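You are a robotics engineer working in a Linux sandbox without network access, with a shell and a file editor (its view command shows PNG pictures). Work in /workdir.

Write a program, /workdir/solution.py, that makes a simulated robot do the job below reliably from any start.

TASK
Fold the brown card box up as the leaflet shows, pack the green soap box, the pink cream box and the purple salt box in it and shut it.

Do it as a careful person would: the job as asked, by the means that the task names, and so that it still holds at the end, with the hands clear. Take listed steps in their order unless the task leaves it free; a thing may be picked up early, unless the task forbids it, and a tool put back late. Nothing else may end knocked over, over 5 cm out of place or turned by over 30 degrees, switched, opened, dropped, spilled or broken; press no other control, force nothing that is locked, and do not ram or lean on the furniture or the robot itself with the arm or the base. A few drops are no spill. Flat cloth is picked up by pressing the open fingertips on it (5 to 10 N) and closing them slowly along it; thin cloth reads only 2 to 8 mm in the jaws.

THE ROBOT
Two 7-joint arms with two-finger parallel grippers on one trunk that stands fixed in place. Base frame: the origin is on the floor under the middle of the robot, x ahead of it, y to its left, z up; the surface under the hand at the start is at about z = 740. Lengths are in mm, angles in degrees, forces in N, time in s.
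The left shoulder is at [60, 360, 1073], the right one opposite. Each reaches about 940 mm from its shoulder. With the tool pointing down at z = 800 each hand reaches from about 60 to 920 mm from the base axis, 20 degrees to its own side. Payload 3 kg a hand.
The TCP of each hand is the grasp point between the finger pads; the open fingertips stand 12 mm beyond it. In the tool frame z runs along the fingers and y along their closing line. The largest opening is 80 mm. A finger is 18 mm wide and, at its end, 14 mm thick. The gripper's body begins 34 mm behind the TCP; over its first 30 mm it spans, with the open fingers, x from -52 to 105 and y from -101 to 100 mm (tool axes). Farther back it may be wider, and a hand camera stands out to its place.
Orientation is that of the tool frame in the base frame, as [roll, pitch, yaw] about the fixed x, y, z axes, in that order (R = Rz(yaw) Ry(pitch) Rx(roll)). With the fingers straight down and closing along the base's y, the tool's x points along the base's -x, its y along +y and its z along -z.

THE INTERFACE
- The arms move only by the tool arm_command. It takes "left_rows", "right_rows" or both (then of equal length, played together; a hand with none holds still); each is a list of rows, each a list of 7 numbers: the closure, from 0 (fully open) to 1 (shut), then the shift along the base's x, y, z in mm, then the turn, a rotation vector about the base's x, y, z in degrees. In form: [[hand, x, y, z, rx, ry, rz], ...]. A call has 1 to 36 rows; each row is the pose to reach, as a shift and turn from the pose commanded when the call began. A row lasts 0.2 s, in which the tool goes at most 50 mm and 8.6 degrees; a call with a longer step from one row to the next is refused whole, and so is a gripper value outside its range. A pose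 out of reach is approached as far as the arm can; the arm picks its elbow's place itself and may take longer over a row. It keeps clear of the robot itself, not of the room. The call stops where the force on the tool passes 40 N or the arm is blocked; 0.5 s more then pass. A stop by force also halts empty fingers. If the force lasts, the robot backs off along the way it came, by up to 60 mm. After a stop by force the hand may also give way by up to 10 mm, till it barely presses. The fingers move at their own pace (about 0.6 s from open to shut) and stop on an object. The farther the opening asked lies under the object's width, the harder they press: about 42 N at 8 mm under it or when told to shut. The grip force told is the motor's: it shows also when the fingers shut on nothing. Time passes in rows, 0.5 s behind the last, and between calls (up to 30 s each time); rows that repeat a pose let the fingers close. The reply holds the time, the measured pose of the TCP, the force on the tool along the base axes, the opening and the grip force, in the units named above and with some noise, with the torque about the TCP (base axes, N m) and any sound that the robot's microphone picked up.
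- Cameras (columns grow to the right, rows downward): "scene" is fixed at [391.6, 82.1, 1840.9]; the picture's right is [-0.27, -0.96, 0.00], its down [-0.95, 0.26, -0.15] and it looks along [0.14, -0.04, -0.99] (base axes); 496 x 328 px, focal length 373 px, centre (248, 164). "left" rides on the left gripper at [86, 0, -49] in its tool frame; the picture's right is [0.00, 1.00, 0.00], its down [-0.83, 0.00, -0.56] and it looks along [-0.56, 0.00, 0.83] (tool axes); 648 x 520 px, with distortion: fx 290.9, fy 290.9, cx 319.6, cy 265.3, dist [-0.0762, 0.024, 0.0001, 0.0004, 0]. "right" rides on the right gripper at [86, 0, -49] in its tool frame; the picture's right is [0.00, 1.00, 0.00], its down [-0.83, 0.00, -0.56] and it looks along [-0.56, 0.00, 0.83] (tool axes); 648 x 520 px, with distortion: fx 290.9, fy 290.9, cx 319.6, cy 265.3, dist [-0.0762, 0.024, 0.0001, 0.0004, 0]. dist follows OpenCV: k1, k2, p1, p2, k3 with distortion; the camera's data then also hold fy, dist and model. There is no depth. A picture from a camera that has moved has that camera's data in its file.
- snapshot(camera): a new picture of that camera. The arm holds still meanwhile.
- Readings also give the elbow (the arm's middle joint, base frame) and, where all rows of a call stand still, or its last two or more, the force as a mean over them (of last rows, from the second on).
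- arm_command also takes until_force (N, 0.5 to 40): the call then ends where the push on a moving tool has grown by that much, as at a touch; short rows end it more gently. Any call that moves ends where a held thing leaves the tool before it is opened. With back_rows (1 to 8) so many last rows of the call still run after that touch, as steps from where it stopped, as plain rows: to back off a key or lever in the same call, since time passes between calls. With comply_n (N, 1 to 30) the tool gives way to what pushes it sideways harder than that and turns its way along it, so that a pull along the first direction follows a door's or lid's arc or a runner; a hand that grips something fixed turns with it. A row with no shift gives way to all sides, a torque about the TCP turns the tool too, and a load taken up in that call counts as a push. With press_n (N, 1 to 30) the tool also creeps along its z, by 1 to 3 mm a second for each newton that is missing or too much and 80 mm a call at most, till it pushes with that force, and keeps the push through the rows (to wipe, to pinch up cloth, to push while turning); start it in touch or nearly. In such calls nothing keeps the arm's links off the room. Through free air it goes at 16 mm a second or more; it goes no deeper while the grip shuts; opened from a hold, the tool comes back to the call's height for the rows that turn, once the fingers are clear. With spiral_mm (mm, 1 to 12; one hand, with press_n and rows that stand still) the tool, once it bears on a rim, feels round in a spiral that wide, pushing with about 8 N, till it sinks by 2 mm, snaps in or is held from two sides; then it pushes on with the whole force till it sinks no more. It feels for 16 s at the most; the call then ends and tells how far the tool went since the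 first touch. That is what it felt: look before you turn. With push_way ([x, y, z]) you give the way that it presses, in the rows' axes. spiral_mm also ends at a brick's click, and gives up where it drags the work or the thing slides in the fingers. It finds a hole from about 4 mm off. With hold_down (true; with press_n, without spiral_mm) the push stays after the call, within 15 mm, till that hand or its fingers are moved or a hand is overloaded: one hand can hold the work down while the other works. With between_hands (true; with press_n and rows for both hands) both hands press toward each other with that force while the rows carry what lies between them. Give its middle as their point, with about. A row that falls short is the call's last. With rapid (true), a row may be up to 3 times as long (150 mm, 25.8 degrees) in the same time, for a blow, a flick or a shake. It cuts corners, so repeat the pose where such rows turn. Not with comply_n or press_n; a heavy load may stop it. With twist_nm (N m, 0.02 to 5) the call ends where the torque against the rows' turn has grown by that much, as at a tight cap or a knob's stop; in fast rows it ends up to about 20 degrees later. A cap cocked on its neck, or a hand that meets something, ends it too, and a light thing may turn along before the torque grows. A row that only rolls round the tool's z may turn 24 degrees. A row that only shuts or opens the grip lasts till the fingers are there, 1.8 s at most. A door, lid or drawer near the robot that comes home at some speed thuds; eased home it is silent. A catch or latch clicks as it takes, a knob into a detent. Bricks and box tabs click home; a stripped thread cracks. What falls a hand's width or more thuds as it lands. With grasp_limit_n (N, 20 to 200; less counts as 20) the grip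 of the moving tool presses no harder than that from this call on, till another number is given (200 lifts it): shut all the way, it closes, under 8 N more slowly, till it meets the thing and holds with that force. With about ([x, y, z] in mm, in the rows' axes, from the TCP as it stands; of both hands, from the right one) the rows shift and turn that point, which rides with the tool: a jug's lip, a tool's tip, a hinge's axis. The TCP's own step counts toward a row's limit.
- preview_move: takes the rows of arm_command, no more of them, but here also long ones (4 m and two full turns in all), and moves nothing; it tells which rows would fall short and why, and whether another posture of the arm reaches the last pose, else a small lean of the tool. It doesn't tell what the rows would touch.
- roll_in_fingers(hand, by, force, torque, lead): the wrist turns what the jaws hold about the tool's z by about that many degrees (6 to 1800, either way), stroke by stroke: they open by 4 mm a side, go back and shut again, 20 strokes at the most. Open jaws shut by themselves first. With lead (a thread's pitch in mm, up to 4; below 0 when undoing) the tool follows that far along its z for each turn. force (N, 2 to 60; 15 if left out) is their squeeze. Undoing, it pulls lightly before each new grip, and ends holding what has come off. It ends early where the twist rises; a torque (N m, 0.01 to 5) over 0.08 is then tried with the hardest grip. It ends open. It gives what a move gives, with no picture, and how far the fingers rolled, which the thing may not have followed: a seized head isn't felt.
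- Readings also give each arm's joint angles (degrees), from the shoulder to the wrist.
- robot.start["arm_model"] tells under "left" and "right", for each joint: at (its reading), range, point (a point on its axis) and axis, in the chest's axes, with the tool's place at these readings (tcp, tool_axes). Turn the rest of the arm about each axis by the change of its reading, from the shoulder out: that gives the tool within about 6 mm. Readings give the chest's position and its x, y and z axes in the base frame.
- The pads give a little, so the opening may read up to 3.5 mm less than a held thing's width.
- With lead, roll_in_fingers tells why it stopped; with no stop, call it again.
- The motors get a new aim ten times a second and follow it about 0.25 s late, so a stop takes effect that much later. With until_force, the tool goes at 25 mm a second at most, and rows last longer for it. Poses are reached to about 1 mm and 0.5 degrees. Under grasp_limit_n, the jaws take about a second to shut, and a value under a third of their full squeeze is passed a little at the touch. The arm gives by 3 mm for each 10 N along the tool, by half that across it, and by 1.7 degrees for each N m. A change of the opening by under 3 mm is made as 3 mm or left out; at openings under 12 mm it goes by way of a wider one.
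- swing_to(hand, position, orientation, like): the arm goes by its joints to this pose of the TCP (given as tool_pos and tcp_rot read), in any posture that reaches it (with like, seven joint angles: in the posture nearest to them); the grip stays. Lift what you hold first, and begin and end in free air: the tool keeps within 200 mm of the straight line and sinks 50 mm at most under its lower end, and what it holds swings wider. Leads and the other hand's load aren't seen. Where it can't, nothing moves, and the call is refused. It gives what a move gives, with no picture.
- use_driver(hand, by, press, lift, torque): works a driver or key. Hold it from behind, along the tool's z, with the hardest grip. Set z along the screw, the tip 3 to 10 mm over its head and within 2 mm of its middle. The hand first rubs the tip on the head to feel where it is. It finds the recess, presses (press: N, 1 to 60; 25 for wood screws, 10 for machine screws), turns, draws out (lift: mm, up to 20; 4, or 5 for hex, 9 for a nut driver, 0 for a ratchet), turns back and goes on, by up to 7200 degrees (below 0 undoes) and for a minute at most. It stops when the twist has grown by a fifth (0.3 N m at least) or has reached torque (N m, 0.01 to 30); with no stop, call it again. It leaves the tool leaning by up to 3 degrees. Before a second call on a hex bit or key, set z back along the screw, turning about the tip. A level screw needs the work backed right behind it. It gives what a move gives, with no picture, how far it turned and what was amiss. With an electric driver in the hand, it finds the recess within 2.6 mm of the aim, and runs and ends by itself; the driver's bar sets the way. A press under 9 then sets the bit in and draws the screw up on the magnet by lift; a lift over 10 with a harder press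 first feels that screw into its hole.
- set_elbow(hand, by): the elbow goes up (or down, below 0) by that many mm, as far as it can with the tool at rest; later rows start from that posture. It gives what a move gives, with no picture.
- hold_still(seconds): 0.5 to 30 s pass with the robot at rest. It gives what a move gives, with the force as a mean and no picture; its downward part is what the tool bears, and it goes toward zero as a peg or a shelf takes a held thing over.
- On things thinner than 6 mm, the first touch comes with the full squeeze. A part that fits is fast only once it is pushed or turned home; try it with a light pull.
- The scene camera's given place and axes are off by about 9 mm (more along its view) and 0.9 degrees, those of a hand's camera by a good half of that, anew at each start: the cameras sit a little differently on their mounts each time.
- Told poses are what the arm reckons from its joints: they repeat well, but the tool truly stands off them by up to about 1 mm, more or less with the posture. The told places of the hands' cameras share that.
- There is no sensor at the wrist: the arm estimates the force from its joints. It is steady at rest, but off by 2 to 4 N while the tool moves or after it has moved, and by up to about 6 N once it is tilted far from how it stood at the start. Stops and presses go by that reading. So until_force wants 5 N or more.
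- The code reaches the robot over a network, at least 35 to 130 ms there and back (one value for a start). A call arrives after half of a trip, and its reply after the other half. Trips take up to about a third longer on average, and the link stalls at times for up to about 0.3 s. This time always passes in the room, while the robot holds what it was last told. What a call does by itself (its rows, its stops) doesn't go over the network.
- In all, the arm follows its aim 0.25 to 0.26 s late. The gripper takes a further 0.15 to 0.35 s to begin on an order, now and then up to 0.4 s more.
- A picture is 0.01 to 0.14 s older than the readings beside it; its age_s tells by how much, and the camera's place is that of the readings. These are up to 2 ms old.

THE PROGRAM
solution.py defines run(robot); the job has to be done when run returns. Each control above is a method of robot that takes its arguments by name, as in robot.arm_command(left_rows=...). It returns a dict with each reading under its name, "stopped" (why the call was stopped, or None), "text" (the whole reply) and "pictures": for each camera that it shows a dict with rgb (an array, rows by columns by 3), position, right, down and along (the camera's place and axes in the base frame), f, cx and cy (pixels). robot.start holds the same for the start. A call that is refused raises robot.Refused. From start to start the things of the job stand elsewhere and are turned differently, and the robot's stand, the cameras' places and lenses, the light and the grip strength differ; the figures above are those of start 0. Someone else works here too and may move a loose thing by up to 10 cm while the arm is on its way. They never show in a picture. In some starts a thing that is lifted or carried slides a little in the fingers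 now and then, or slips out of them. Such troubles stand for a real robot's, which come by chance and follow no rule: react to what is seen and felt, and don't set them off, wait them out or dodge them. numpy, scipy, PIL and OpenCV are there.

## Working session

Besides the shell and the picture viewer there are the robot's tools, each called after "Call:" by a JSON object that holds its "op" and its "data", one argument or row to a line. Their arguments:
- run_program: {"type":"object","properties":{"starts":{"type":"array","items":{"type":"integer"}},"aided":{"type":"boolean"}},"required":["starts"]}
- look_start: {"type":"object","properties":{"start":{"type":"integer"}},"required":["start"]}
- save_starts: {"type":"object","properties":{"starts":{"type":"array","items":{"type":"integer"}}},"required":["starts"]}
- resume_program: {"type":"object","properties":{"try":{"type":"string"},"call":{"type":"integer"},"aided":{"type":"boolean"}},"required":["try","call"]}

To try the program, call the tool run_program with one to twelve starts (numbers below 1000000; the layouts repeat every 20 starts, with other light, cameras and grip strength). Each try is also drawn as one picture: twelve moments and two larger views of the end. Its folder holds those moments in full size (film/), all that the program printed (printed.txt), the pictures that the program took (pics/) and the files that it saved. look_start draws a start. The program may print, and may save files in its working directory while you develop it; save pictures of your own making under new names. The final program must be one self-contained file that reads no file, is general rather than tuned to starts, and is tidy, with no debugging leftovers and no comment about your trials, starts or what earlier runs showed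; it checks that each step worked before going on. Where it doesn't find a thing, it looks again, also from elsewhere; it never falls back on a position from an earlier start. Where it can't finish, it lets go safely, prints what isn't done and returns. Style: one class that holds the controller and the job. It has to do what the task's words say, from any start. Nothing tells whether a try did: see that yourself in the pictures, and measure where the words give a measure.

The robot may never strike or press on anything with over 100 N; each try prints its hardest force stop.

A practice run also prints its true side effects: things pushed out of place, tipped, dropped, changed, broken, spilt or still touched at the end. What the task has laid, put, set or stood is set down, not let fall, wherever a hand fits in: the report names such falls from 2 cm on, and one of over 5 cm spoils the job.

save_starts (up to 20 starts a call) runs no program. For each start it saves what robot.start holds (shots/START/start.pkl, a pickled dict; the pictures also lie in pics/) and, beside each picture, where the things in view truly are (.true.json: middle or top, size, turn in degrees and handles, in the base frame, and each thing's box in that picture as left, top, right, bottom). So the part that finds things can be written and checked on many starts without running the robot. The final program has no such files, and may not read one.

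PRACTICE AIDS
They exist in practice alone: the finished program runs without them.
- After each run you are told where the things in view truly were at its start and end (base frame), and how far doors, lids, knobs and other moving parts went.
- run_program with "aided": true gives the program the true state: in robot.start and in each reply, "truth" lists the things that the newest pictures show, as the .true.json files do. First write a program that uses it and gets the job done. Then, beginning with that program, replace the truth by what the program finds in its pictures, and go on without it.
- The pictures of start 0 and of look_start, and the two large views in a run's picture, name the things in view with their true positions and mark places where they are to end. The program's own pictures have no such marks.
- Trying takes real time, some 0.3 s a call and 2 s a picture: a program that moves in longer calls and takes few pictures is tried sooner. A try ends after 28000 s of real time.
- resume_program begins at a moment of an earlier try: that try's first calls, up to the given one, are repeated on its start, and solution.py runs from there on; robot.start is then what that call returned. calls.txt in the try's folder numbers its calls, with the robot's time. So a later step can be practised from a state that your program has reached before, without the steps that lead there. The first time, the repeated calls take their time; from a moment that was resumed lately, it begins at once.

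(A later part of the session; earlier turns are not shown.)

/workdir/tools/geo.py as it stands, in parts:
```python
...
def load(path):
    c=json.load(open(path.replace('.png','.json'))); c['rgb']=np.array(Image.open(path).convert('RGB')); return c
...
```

View /workdir/runs/044_start8/film.png

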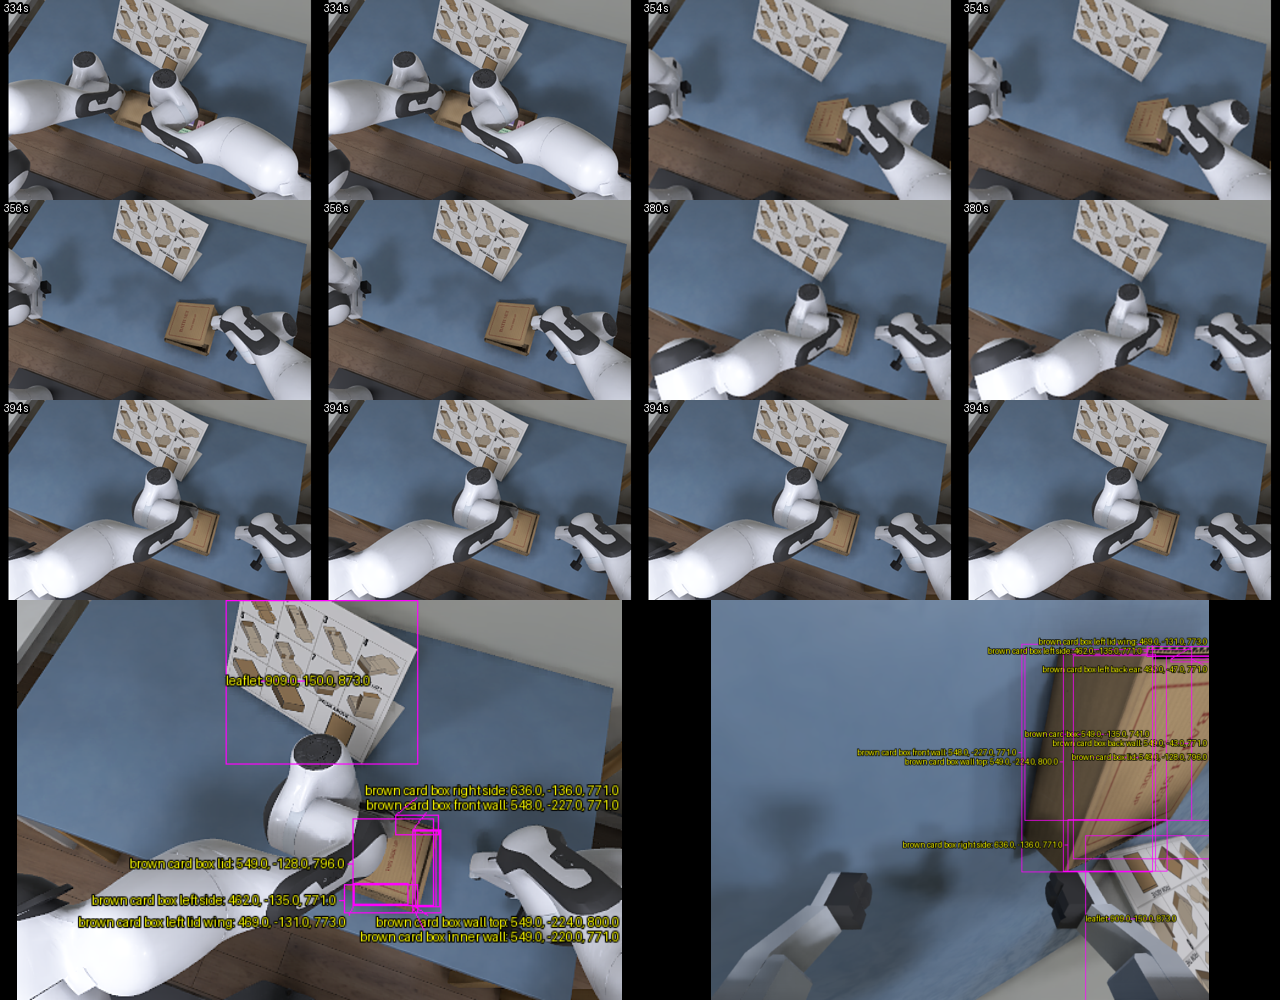

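```bash
cd /workdir
cat tools/geo.py tools/ik.py; ls shots/0 shots/0/pics; python3 - <<'E'
from PIL import Image, ImageDraw
import glob
o=Image.new('RGB',(496*4,328*5))
for i in range(20):
    f=glob.glob(f'/workdir/shots/{i}/pics/*scene.png')[0]
    im=Image.open(f).convert('RGB'); ImageDraw.Draw(im).text((4,4),f'{i} {im.size}',fill=(255,255,0)); o.paste(im,(496*(i%4),328*(i//4)))
o.save('/workdir/view/a.png')
E
```

```text
import numpy as np, json, cv2
from PIL import Image
def load(path):
    c=json.load(open(path.replace('.png','.json'))); c['rgb']=np.array(Image.open(path).convert('RGB')); return c
def project(c,P):
    P=np.asarray(P,float)-np.array(c['position'])
    z=P@np.array(c['along']); x=P@np.array(c['right'])/z; y=P@np.array(c['down'])/z
    if 'dist' in c:
        k1,k2,p1,p2,k3=c['dist']; r=x*x+y*y; k=1+k1*r+k2*r*r+k3*r**3
        x,y=x*k+2*p1*x*y+p2*(r+2*x*x), y*k+p1*(r+2*y*y)+2*p2*x*y
    return np.stack([c['f']*x+c['cx'],c.get('fy',c['f'])*y+c['cy']],-1)
def rect(c,o,yaw,xr,yr,z,s):
    a=np.radians(yaw); ex=np.array([np.cos(a),np.sin(a),0]); ey=np.array([-np.sin(a),np.cos(a),0])
    X,Y=np.meshgrid(np.arange(xr[0],xr[1],1/s),np.arange(yr[1],yr[0],-1/s))
    P=np.array([o[0],o[1],z])+X[...,None]*ex+Y[...,None]*ey
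    uv=project(c,P).astype(np.float32)
    return cv2.remap(c['rgb'],uv[...,0],uv[...,1],cv2.INTER_CUBIC)
"elbow-up analytic IK (arm plane vertical); returns J4, J5, J6, J7 in the robot's conventions and points"
import numpy as np
from scipy.spatial.transform import Rotation as Rot
def rot(a): return Rot.from_euler('xyz',[a[2]+180,a[1],a[0]],degrees=True)
SH={'left':np.array([60,360,1073.]),'right':np.array([60,-360,1073.])}
U=lambda v:v/np.linalg.norm(v)
def ik(h,q):
    S=SH[h]; M=rot(q[3:]).as_matrix(); z=M[:,2]; P=np.array(q[:3])-206.8*z
    r=P-S; r[2]=0; r=U(r-z*(r@z)); a,b=326.6,392.8
    for i in range(40):
        W=P-88*r; d=np.linalg.norm(W-S); dd=min(d,a+b-0.01); e=U(W-S); up=U(np.array([0,0,1.])-e*e[2])
        ca=(a*a+dd*dd-b*b)/(2*a*dd); E=S+a*(ca*e+np.sqrt(max(0,1-ca*ca))*up); n=np.cross(up,e)
        f=Rot.from_rotvec(n*np.radians(12.1)).apply(U(W-E))
        r2=f-z*(f@z); r2=U(r2)*(1 if r2@r>0 else -1); r=U(r+0.4*r2)
    j4=206.8-np.degrees(np.arccos(np.clip((a*a+b*b-dd*dd)/(2*a*b),-1,1)))
    j6=np.degrees(np.arctan2(f@r,f@z)); n6=np.cross(r,z); j5=np.degrees(np.arctan2(np.cross(n,n6)@f,n@n6))
    j7=np.degrees(np.arctan2(r@M[:,1],-r@M[:,0]))
    return dict(d=d,j4=j4,j5=j5,j6=j6,j7=j7,E=E,W=W,P=P)
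if __name__=='__main__':
    for h,q in (('left',(518.5,341.3,864.2,181.6,-8.5,0.3)),('right',(529.5,55.5,769.2,182,0.2,-0.7)),('left',(590,272.1,1007.5,180,0,0)),('left',(412,244,763,90,12,-20)),('left',(343,246,768,90,12,-20))):
        print({k:np.round(v).tolist() for k,v in ik(h,np.array(q,float)).items()})
shots/0:
pics
start.pkl

shots/0/pics:
000_left.json
000_left.png
000_left.true.json
000_right.json
000_right.png
000_right.true.json
000_scene.json
000_scene.png
000_scene.true.json
```

View /workdir/view/a.png

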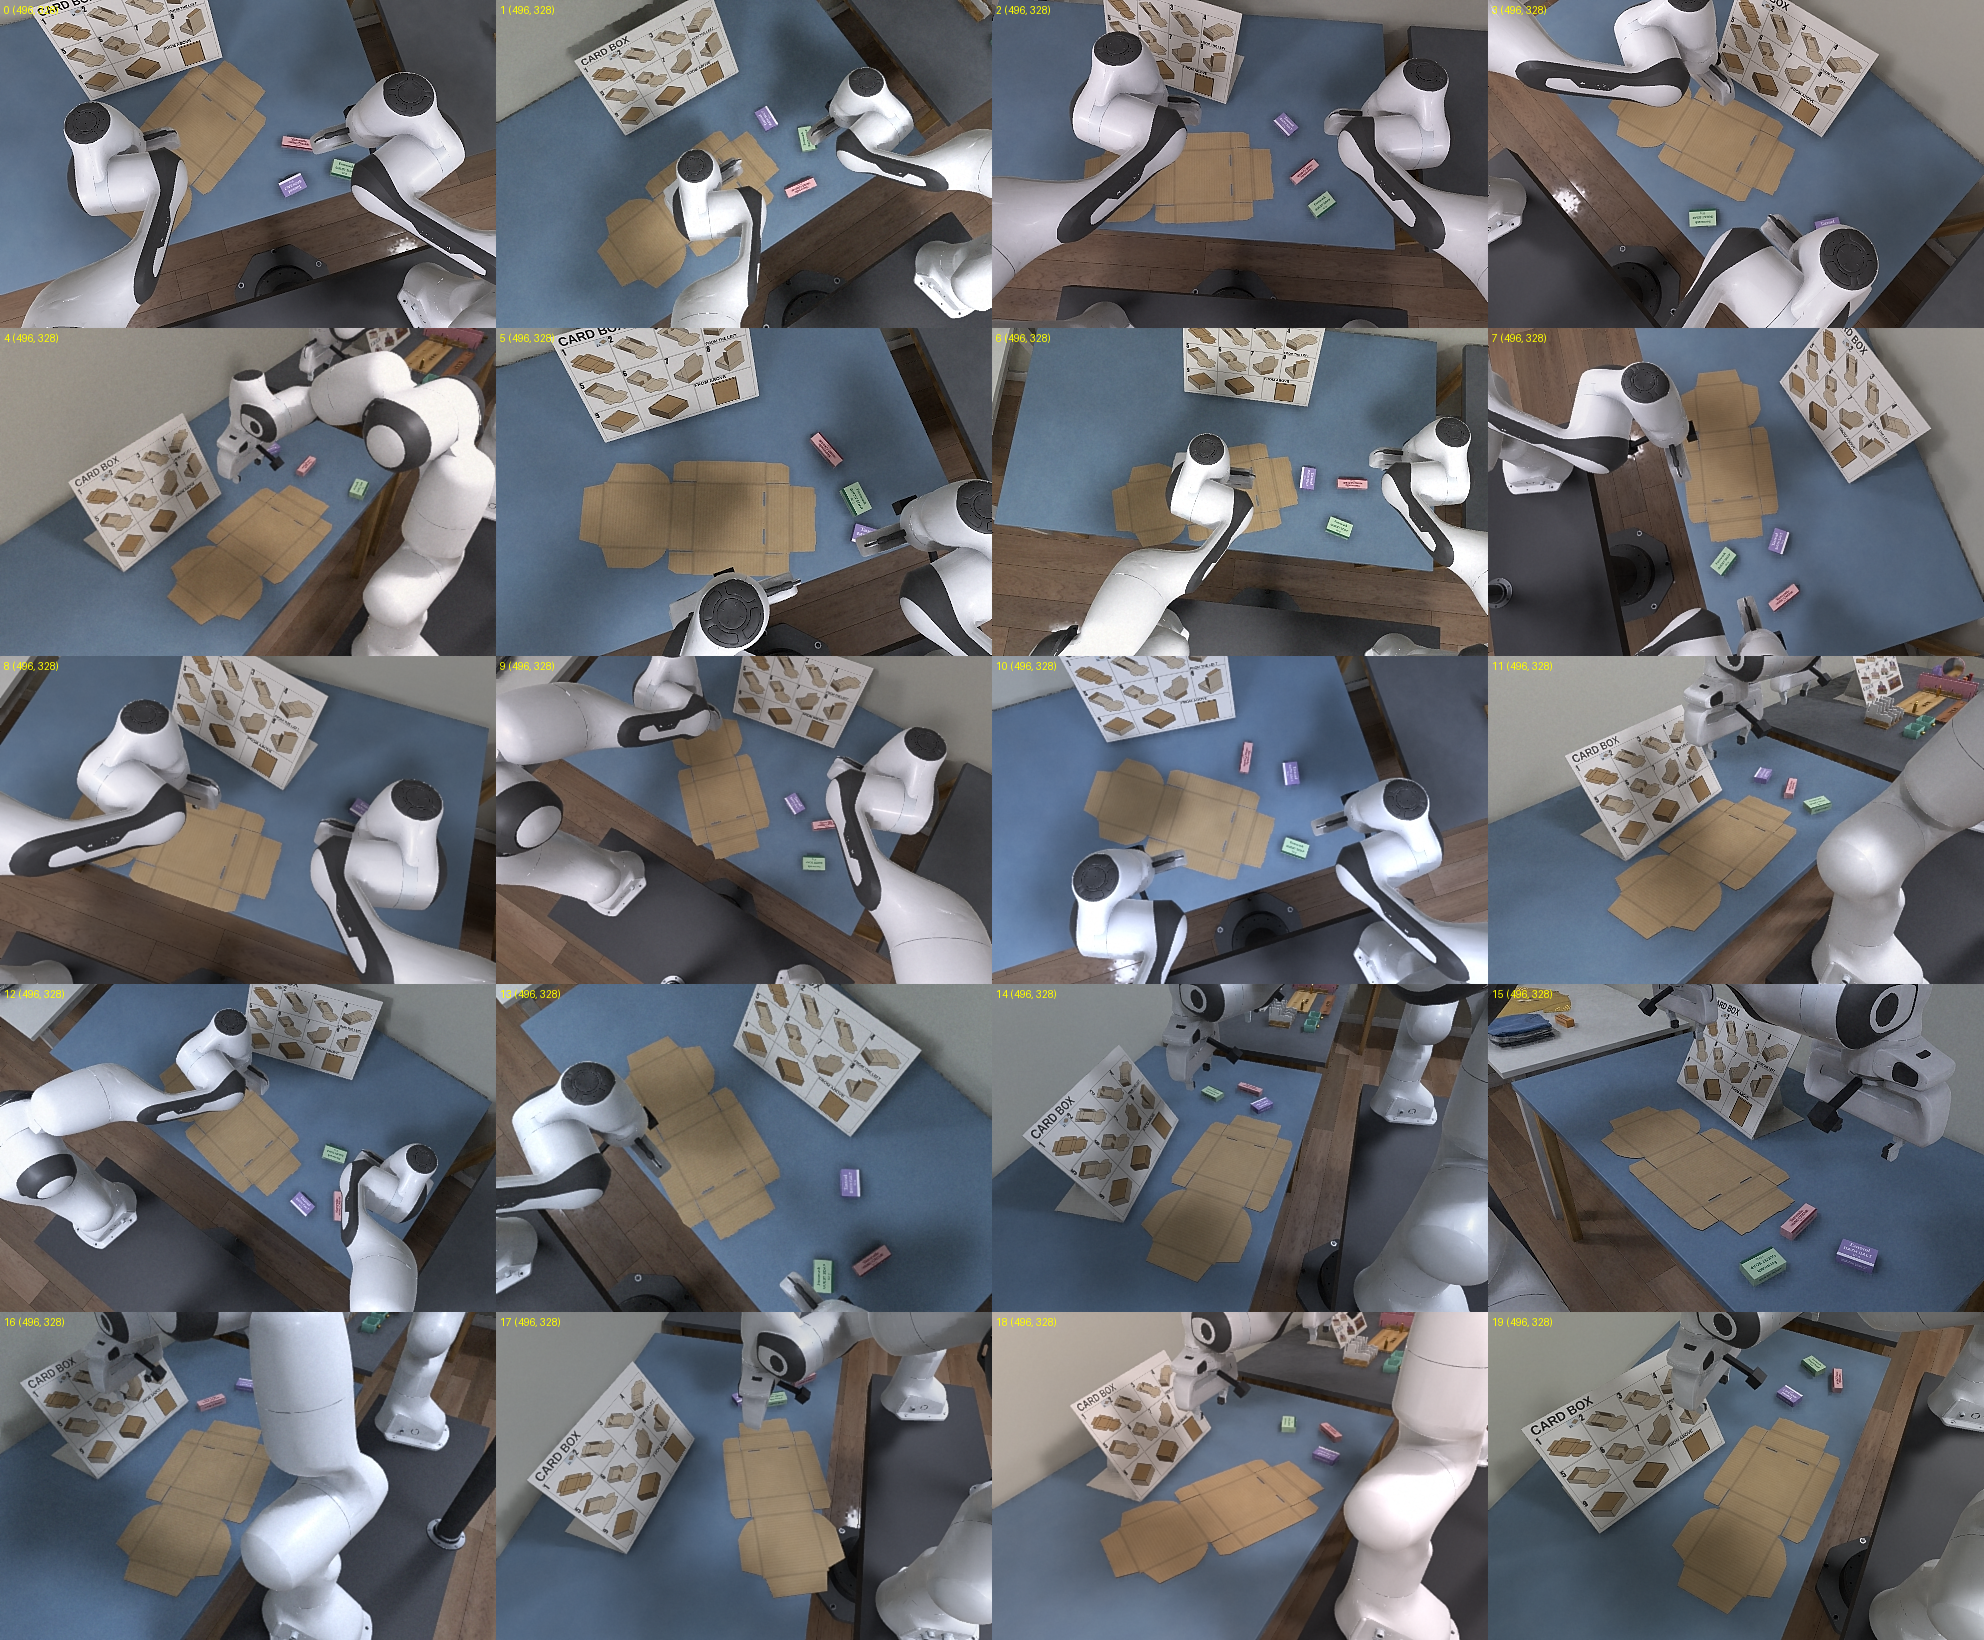

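```bash
cd /workdir; cat tools/layouts.py tools/clear.py tools/arms.py; python3 tools/layouts.py; python3 - <<'E'
import pickle,numpy as np
for i in range(20):
    s=pickle.load(open(f'/workdir/shots/{i}/start.pkl','rb'))
    print(i,s['left_tool_pos'],s['left_tcp_rot'],s['right_tool_pos'],s['right_tcp_rot'],s['left_joint angles'][2],s['right_joint angles'][2],[round(s['pictures'][k]['f']) for k in ('left','right','scene')], s['pictures']['left']['rgb'].shape, s['chest position'])
print(s['pictures']['left'].keys(), s['arm_model'])
E
```

```text
import json, numpy as np, cv2
from PIL import Image
OUT=np.array([(-145,-147),(-88,-147),(-85,-156),(-83,-216),(83,-216),(85,-156),(88,-147),(145,-147),(145,147),(82,150),(133,212),(133,300),(82,320),(67,371),(-67,371),(-82,320),(-133,300),(-133,212),(-82,150),(-145,147)],float)
def things(s):
    T={}
    for c in ['scene','left','right']:
        for t in json.load(open(f'/workdir/shots/{s}/pics/000_{c}.true.json'))['things']: T[t['name']]=t
    return T
def pose(P,c,yaw):
    a=np.radians(yaw); return P@np.array([[np.cos(a),np.sin(a)],[-np.sin(a),np.cos(a)]])+c[:2]
def rectp(t): return pose(np.array([(-1,-1),(1,-1),(1,1),(-1,1)])*np.array(t['size'][:2])/2,np.array(t['centre']),t['yaw'])
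if __name__=='__main__':
    ims=[]
    for s in range(20):
        T=things(s); k=0.32
        im=np.full((270,390,3),255,np.uint8)
        px=lambda P:np.stack([(700-P[:,1])*k,(1080-P[:,0])*k],1).round().astype(np.int32)
        for x in range(300,1100,100): cv2.polylines(im,[px(np.array([(x,700),(x,-520)]))],0,(225,225,225))
        for y in range(-500,700,100): cv2.polylines(im,[px(np.array([(200,y),(1100,y)]))],0,(225,225,225) if y else (150,150,150))
        b=T['brown card box']; cv2.fillPoly(im,[px(pose(OUT,np.array(b['centre']),b['yaw']))],(190,150,100))
        cv2.polylines(im,[px(pose(OUT,np.array((520,60)),0))],1,(0,0,255))
        for n,col in (('green soap box',(0,180,0)),('pink cream box',(255,120,160)),('purple salt box',(130,0,200)),('leaflet',(90,90,90))):
            if n in T: cv2.fillPoly(im,[px(rectp(T[n]))],col)
        cv2.putText(im,str(s),(5,20),0,0.6,(0,0,0),2); ims.append(im)
        print(s,b['centre'][:2],b['yaw'],[ (n,T[n]['centre'][:2]) for n in T if 'brown' not in n])
    Image.fromarray(np.vstack([np.hstack(ims[i:i+4]) for i in range(0,20,4)])).save('/workdir/view/a.png')
"offline clearance model: hands as point clouds / boxes, card as panels"
import numpy as np, cv2
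from scipy.spatial import cKDTree
from scipy.spatial.transform import Rotation as Rot
def rot(a): return Rot.from_euler('xyz',[a[2]+180,a[1],a[0]],degrees=True)
def boxpts(x,y,z,d=3.0,x2=None,y2=None):
    P=[]
    n=lambda r:np.linspace(r[0],r[1],max(2,int(abs(r[1]-r[0])/d)+1))
    zs=n(z)
    for i,zz in enumerate(zs):
        t=i/(len(zs)-1); xr=np.array(x)*(1-t)+np.array(x2 or x)*t; yr=np.array(y)*(1-t)+np.array(y2 or y)*t
        X,Y=np.meshgrid(n(xr),n(yr)); m=np.ones(X.shape,bool)
        if 0<i<len(zs)-1: m[1:-1,1:-1]=False
        P.append(np.stack([X[m],Y[m],np.full(m.sum(),zz)],1))
    return np.vstack(P)
def hand(gap):
    g=gap/2; D={}
    for n,s in (('+',1),('-',-1)):
        D['tip'+n]=boxpts((-9,9),(s*g,s*(g+14)),(12,-5),2)
        D['fin'+n]=boxpts((-9,9),(s*(g+2),s*(g+14)),(-5,-34),3,(-10.5,10.5),(s*(g+2),s*(g+26)))
    D['palm']=np.vstack([boxpts((-14,14),(-101,101),(-34,-60),3,(-31,31)),boxpts((-31,31),(-101,101),(-60,-100),4)])
    D['block']=boxpts((-52,-30),(-16,16),(-48,-92),4)
    D['cam']=np.vstack([boxpts((70,105),(-21,21),(-48,-92),4),boxpts((25,90),(-13,13),(-88,-102),4)])
    D['wrist']=boxpts((-45,45),(-45,45),(-100,-260),6)
    return D
def place(p,a,gap,off=(0,0,12)):
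    R=rot(a); t=np.array(p,float)-R.apply(off)
    return {k:R.apply(v)+t for k,v in hand(gap).items()}
def mirror(P): return [(-x,y) for x,y in P[::-1]]
RS=[(86.5,-88),(145,-88),(145,88),(86.5,88)]
RBE=[(88,88),(144,88),(144,127),(134,147),(88,147)]
RFE=[(x,-y) for x,y in RBE[::-1]]
RW=[(81.7,156),(105,168),(122,186),(133,212),(133,300),(81.7,318)]
PAN={'base':(None,None,None,[(-86.5,-91.5),(86.5,-91.5),(86.5,91.5),(-86.5,91.5)]),
'RS':('base',(86.5,0),(0,-1),RS),'LS':('base',(-86.5,0),(0,1),mirror(RS)),
'RBE':('RS',(0,88),(1,0),RBE),'LBE':('LS',(0,88),(1,0),mirror(RBE)),
'RFE':('RS',(0,-88),(-1,0),RFE),'LFE':('LS',(0,-88),(-1,0),mirror(RFE)),
'FW':('base',(0,-91.5),(-1,0),[(-86.5,-149.5),(86.5,-149.5),(86.5,-91.5),(-86.5,-91.5)]),
'WT':('FW',(0,-149.5),(-1,0),[(-85,-156.3),(85,-156.3),(85,-149.5),(-85,-149.5)]),
'IW':('WT',(0,-156.3),(-1,0),[(-83,-213.5),(83,-213.5),(85,-156.3),(-85,-156.3)]),
'BW':('base',(0,91.5),(1,0),[(-86.5,91.5),(86.5,91.5),(86.5,149.7),(-86.5,149.7)]),
'LID':('BW',(0,149.7),(1,0),[(-82,149.7),(82,149.7),(82,323),(-82,323)]),
'RW':('LID',(81.7,0),(0,-1),RW),'LW':('LID',(-81.7,0),(0,1),mirror(RW)),
'FL':('LID',(0,323),(1,0),[(-77,323),(77,323),(67,371),(-67,371)])}
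def tf(n,A):
    par,p,ax,_=PAN[n]
    if par is None: return np.eye(3),np.zeros(3)
    R0,t0=tf(par,A); R=Rot.from_rotvec(np.array([*ax,0])*A.get(n,0),degrees=True).as_matrix(); p=np.array([*p,1.5])
    return R0@R,R0@(p-R@p)+t0
def card(A):
    D={}
    for n,(_,_,_,poly) in PAN.items():
        P=np.array(poly,np.float32); lo,hi=P.min(0),P.max(0)
        G=[(x,y) for x in np.linspace(lo[0],hi[0],int((hi-lo)[0]/3)+2) for y in np.linspace(lo[1],hi[1],int((hi-lo)[1]/3)+2) if cv2.pointPolygonTest(P,(float(x),float(y)),True)>-0.01]
        R,t=tf(n,A); D[n]=np.c_[G,np.full(len(G),1.5)]@R.T+t
    return D
def dist(A,B,sub=0,lim=25,skip=()):
    out=[]
    for a,P in A.items():
        T=cKDTree(P)
        for b,Q in B.items():
            d=T.query(Q,distance_upper_bound=lim+5)[0].min()-sub
            if d<lim and a not in skip: out.append((round(d),a,b))
    return ' '.join(f'{a}/{b}={d}' for d,a,b in sorted(out)[:5])
def check(tag,L,R,A):
    C=card(A); s=f'{tag}: '
    for n,h in (('L',L),('R',R)):
        if h: s+=f'| {n}: '+dist(h,C,1.5,10)+' zmin '+str(round(min(v[:,2].min() for k,v in h.items() if k[:3] not in('tip','fin'))))+' '
    if L and R: s+='| LR: '+dist(L,R,0,45)
    print(s)
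def draw(items,name='/workdir/view/a.png'):
    ims=[]
    for L,R,A in items:
        row=[]
        for ax in ((1,0),(1,2),(0,2)):
            im=np.full((330,480,3),255,np.uint8)
            for D,col in ((card(A),(60,110,170)),(L,(200,120,0)),(R,(0,0,220))):
                for P in (D or {}).values():
                    u=(240+(P[:,ax[0]]-(40 if ax[0]==1 else 0))*0.7).astype(int); v=((165 if ax[1]==0 else 300)-P[:,ax[1]]*0.7).astype(int); m=(u>=0)&(u<480)&(v>=0)&(v<330); im[v[m],u[m]]=col
            row.append(im)
        ims.append(np.hstack(row))
    cv2.imwrite(name,np.vstack(ims))
"sphere model of both arms from the analytic IK"
from ik import *
def W(b,p,a,off=(0,0,12)):
    a=np.array(a,float)+[b[2],0,0]; R=Rot.from_euler('z',b[2],degrees=True)
    return np.r_[np.array([b[0],b[1],740])+R.apply(p)-rot(a).apply(off),a]
def balls(h,q):
    k=ik(h,q); M=rot(q[3:]).as_matrix(); z=M[:,2]; P,Wr,E=k['P'],k['W'],k['E']
    r=U(P-Wr); n=np.cross(r,z); n*=np.sign(n[1]*(-1 if h=='left' else 1)+1e-9) if abs(n[1])>0.2 else np.sign(-n[0]); f=U(Wr-E)
    L=lambda a,b,rad,m=5:[(*(a+(b-a)*t),rad) for t in np.linspace(0,1,m)]
    T=q[:3]; y=M[:,1]; x=M[:,0]
    B=L(T-68*z-72*y,T-68*z+72*y,33,7)+L(T-130*z,P-45*z,46,6)+L(Wr,Wr+50*n,50,3)+L(Wr+88*n,Wr+65*n-170*f,46,6)+L(Wr-190*f,E,62,5)+[(*(T-70*z+87*x),30),(*(T-70*z-32*x),24)]
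    return np.array(B),k
def gap(qL,qR):
    A,a=balls('left',qL); B,b=balls('right',qR)
    D=np.linalg.norm(A[:,None,:3]-B[None,:,:3],axis=2)-A[:,3:]-B[None,:,3]
    return D.min(),a,b
def show(tag,qL,qR):
    d,a,b=gap(qL,qR); return f"{tag} d={d:.0f} L{a['j4']:.0f}/{a['j6']:.0f} R{b['j4']:.0f}/{b['j6']:.0f}"
0 [687.0, 136.0] 35.0 [('green soap box', [445.0, -235.0]), ('pink cream box', [558.0, -128.0]), ('purple salt box', [445.0, -75.0])]
1 [621.0, 94.0] 5.0 [('green soap box', [593.0, -253.0]), ('pink cream box', [478.0, -146.0]), ('purple salt box', [718.0, -181.0])]
2 [515.0, 122.0] 6.0 [('green soap box', [447.0, -246.0]), ('pink cream box', [549.0, -190.0]), ('purple salt box', [701.0, -127.0])]
3 [651.0, 56.0] 19.0 [('green soap box', [451.0, -79.0]), ('pink cream box', [504.0, -362.0]), ('purple salt box', [690.0, -346.0]), ('leaflet', [942.0, 76.0])]
4 [514.0, 197.0] -2.0 [('green soap box', [382.0, -138.0]), ('pink cream box', [592.0, -130.0]), ('purple salt box', [754.0, -129.0]), ('leaflet', [844.0, 370.0])]
5 [593.0, -9.0] -20.0 [('green soap box', [531.0, -321.0]), ('pink cream box', [676.0, -299.0]), ('purple salt box', [436.0, -312.0])]
6 [516.0, 198.0] 16.0 [('green soap box', [432.0, -163.0]), ('pink cream box', [581.0, -196.0]), ('purple salt box', [582.0, -52.0])]
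7 [609.0, 165.0] -9.0 [('green soap box', [518.0, -100.0]), ('pink cream box', [660.0, -251.0]), ('purple salt box', [695.0, -88.0])]
8 [519.0, 142.0] 1.0 [('green soap box', [564.0, -214.0]), ('pink cream box', [545.0, -302.0]), ('purple salt box', [765.0, -258.0])]
9 [466.0, 206.0] -44.0 [('green soap box', [428.0, -193.0]), ('pink cream box', [571.0, -166.0]), ('purple salt box', [581.0, -32.0])]
10 [575.0, 57.0] -34.0 [('green soap box', [417.0, -193.0]), ('pink cream box', [735.0, -133.0]), ('purple salt box', [644.0, -254.0])]
11 [508.0, 233.0] 6.0 [('green soap box', [409.0, -63.0]), ('pink cream box', [529.0, -86.0]), ('purple salt box', [649.0, -87.0])]
12 [501.0, 162.0] -10.0 [('green soap box', [637.0, -131.0]), ('pink cream box', [499.0, -242.0]), ('purple salt box', [432.0, -142.0])]
13 [590.0, 206.0] -12.0 [('green soap box', [599.0, -218.0]), ('pink cream box', [712.0, -271.0]), ('purple salt box', [811.0, -100.0])]
14 [500.0, 87.0] -3.0 [('green soap box', [698.0, -212.0]), ('pink cream box', [575.0, -285.0]), ('purple salt box', [501.0, -199.0]), ('leaflet', [814.0, 191.0])]
15 [584.0, 67.0] 1.0 [('green soap box', [480.0, -239.0]), ('pink cream box', [620.0, -201.0]), ('purple salt box', [636.0, -338.0]), ('leaflet', [875.0, 302.0])]
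16 [443.0, 124.0] 14.0 [('pink cream box', [629.0, -128.0]), ('purple salt box', [580.0, -277.0]), ('leaflet', [799.0, 112.0])]
17 [439.0, 46.0] 21.0 [('green soap box', [494.0, -261.0]), ('pink cream box', [412.0, -391.0]), ('purple salt box', [605.0, -242.0])]
18 [457.0, 196.0] -26.0 [('green soap box', [531.0, -220.0]), ('pink cream box', [386.0, -238.0]), ('purple salt box', [345.0, -100.0]), ('leaflet', [824.0, 151.0])]
19 [452.0, 136.0] -2.0 [('green soap box', [511.0, -344.0]), ('pink cream box', [416.0, -308.0]), ('purple salt box', [530.0, -171.0]), ('leaflet', [791.0, 249.0])]
0 [590.0, 272.1, 1007.5] [-180.0, 0.0, 180.0] [489.8, -185.2, 1048.3] [180.0, 0.1, -179.9] 3.0 7.3 [291, 291, 373] (520, 648, 3) [-0.1, 0.1, 1073.0]
1 [577.6, 106.7, 993.2] [-180.0, 0.0, -180.0] [540.8, -278.0, 978.4] [180.0, 0.0, -180.0] 6.1 4.4 [291, 291, 451] (520, 648, 3) [0.1, 0.0, 1073.0]
2 [556.0, 202.4, 1062.3] [-180.0, 0.1, -179.9] [571.2, -273.6, 1024.7] [180.0, 0.0, 180.0] 5.5 4.6 [291, 291, 341] (520, 648, 3) [0.0, -0.0, 1073.2]
3 [651.6, 119.3, 1018.3] [-180.0, 0.0, 180.0] [513.6, -322.6, 1078.0] [180.0, 0.0, 180.0] 4.4 4.7 [291, 291, 357] (520, 648, 3) [0.1, -0.1, 1073.0]
4 [563.3, 248.7, 1006.4] [180.0, 0.1, -180.0] [637.1, -225.5, 1073.3] [-180.0, 0.0, -180.0] 4.7 4.9 [291, 291, 451] (520, 648, 3) [0.1, 0.0, 1073.0]
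5 [408.5, 39.0, 1073.6] [-180.0, 0.0, -180.0] [423.4, -293.2, 1027.0] [180.0, 0.0, -179.9] 7.1 5.0 [291, 291, 437] (520, 648, 3) [-0.0, -0.1, 1073.0]
6 [470.7, 226.6, 1040.7] [180.0, 0.0, 180.0] [565.3, -261.8, 1026.5] [-180.0, 0.0, 180.0] 8.2 4.8 [291, 291, 451] (520, 648, 3) [0.0, 0.0, 1073.0]
7 [492.6, 173.0, 1056.2] [180.0, -0.2, -180.0] [549.7, -296.0, 997.5] [180.0, 0.0, 180.0] 6.1 2.8 [291, 291, 341] (520, 648, 3) [-0.0, 0.0, 1072.9]
8 [536.9, 171.5, 1007.0] [-180.0, 0.1, -179.9] [537.9, -228.8, 1000.9] [180.0, 0.0, -179.9] 4.8 4.9 [291, 291, 391] (520, 648, 3) [-0.1, 0.0, 1073.0]
9 [577.6, 366.1, 981.0] [-180.0, 0.0, -180.0] [579.8, -159.7, 1070.8] [180.0, 0.0, -180.0] 1.1 4.8 [291, 291, 295] (520, 648, 3) [0.0, 0.1, 1073.3]
10 [481.6, 189.0, 993.4] [-180.0, 0.0, 180.0] [457.0, -302.7, 974.2] [180.0, 0.0, -179.9] 6.7 4.5 [291, 291, 329] (520, 648, 3) [0.0, -0.0, 1073.0]
11 [453.7, 292.0, 1066.2] [180.0, 0.1, 180.0] [566.1, -112.3, 1045.9] [180.0, 0.0, -179.9] 5.1 4.8 [291, 291, 382] (520, 648, 3) [-0.0, -0.0, 1073.1]
12 [556.3, 211.8, 1073.4] [-180.0, 0.0, 180.0] [583.9, -282.1, 974.1] [-180.0, 0.0, -180.0] 5.2 3.1 [291, 291, 420] (520, 648, 3) [0.0, 0.1, 1073.0]
13 [473.7, 252.6, 1001.4] [-180.0, 0.0, 180.0] [514.1, -234.8, 1006.9] [180.0, 0.0, 180.0] 7.3 6.0 [291, 291, 411] (520, 648, 3) [0.0, 0.0, 1073.0]
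14 [584.9, 103.2, 1026.8] [-179.9, 0.0, -180.0] [590.8, -347.2, 1017.5] [180.0, 0.0, 179.9] 5.9 -0.7 [291, 291, 319] (520, 648, 3) [0.1, 0.0, 1073.0]
15 [630.3, 194.2, 1058.2] [180.0, -0.1, -179.9] [543.0, -354.0, 1076.1] [-180.0, 0.0, -180.0] 5.3 -0.1 [291, 291, 451] (520, 648, 3) [-0.0, 0.0, 1073.0]
16 [634.8, 161.0, 978.1] [180.0, 0.0, -179.9] [605.6, -312.9, 1059.5] [-180.0, 0.0, -179.9] 5.3 1.0 [291, 291, 367] (520, 648, 3) [0.1, -0.2, 1072.9]
17 [480.6, 64.7, 997.9] [-179.9, 0.0, -179.9] [456.0, -285.8, 1051.3] [180.0, 0.0, -179.9] 9.0 5.4 [291, 291, 345] (520, 648, 3) [0.2, 0.2, 1073.0]
18 [548.7, 192.5, 998.6] [180.0, 0.0, 180.0] [469.4, -271.7, 1061.9] [180.0, 0.0, -180.0] 5.6 6.5 [291, 291, 379] (520, 648, 3) [0.1, 0.0, 1073.0]
19 [577.1, 213.4, 1064.0] [-180.0, 0.0, -179.9] [514.9, -317.5, 974.7] [-180.0, 0.0, -179.9] 5.4 4.9 [291, 291, 367] (520, 648, 3) [-0.1, -0.1, 1072.9]
dict_keys(['position', 'right', 'down', 'along', 'f', 'cx', 'cy', 'fy', 'dist', 'model', 'age_s', 'rgb']) {'left': {'at': [10.41, -1.26, 5.43, 121.11, 0.14, 60.16, 15.8], 'range': [[-164.0, 164.0], [-99.0, 99.0], [-164.0, 164.0], [6.0, 174.0], [-164.0, 164.0], [-33.0, 179.0], [-209.0, 119.0]], 'point': [[60.0, 360.0, 0.0], [60.0, 360.0, 0.0], [53.2, 361.3, 315.9], [132.5, 338.8, 317.7], [492.5, 236.9, 198.1], [492.5, 236.9, 198.1], [577.2, 213.0, 91.1]], 'axis': [[0.0, 0.0, -1.0], [0.1806, 0.9836, 0.0], [0.0216, -0.004, -0.9998], [0.2728, 0.9621, 0.0021], [-0.8346, 0.2356, 0.4979], [0.2716, 0.9624, 0.0], [0.0003, -0.0001, 1.0]], 'slides': [False, False, False, False, False, False, False], 'tcp': [577.1, 213.1, -9.0], 'tool_axes': [[-1.0, -0.0007, 0.0003], [-0.0007, 1.0, 0.0001], [-0.0003, 0.0001, -1.0]]}, 'right': {'at': [0.47, -7.54, 4.88, 142.88, 0.88, 44.69, 4.64], 'range': [[-164.0, 164.0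], [-99.0, 99.0], [-164.0, 164.0], [6.0, 174.0], [-164.0, 164.0], [-33.0, 179.0], [-209.0, 119.0]], 'point': [[60.0, -360.0, 0.0], [60.0, -360.0, 0.0], [18.5, -360.3, 313.3], [99.9, -352.7, 324.1], [427.3, -324.7, 108.8], [427.3, -324.7, 108.8], [514.9, -317.6, 1.7]], 'axis': [[0.0, 0.0, 1.0], [-0.0081, 1.0, 0.0], [-0.1313, -0.0011, 0.9913], [-0.0924, 0.9957, -0.0112], [0.7003, 0.057, -0.7116], [-0.0816, 0.9967, -0.0004], [-0.0008, -0.0005, -1.0]], 'slides': [False, False, False, False, False, False, False], 'tcp': [514.8, -317.6, -98.3], 'tool_axes': [[-1.0, -0.0006, 0.0008], [-0.0006, 1.0, -0.0005], [-0.0008, -0.0005, -1.0]]}}
```

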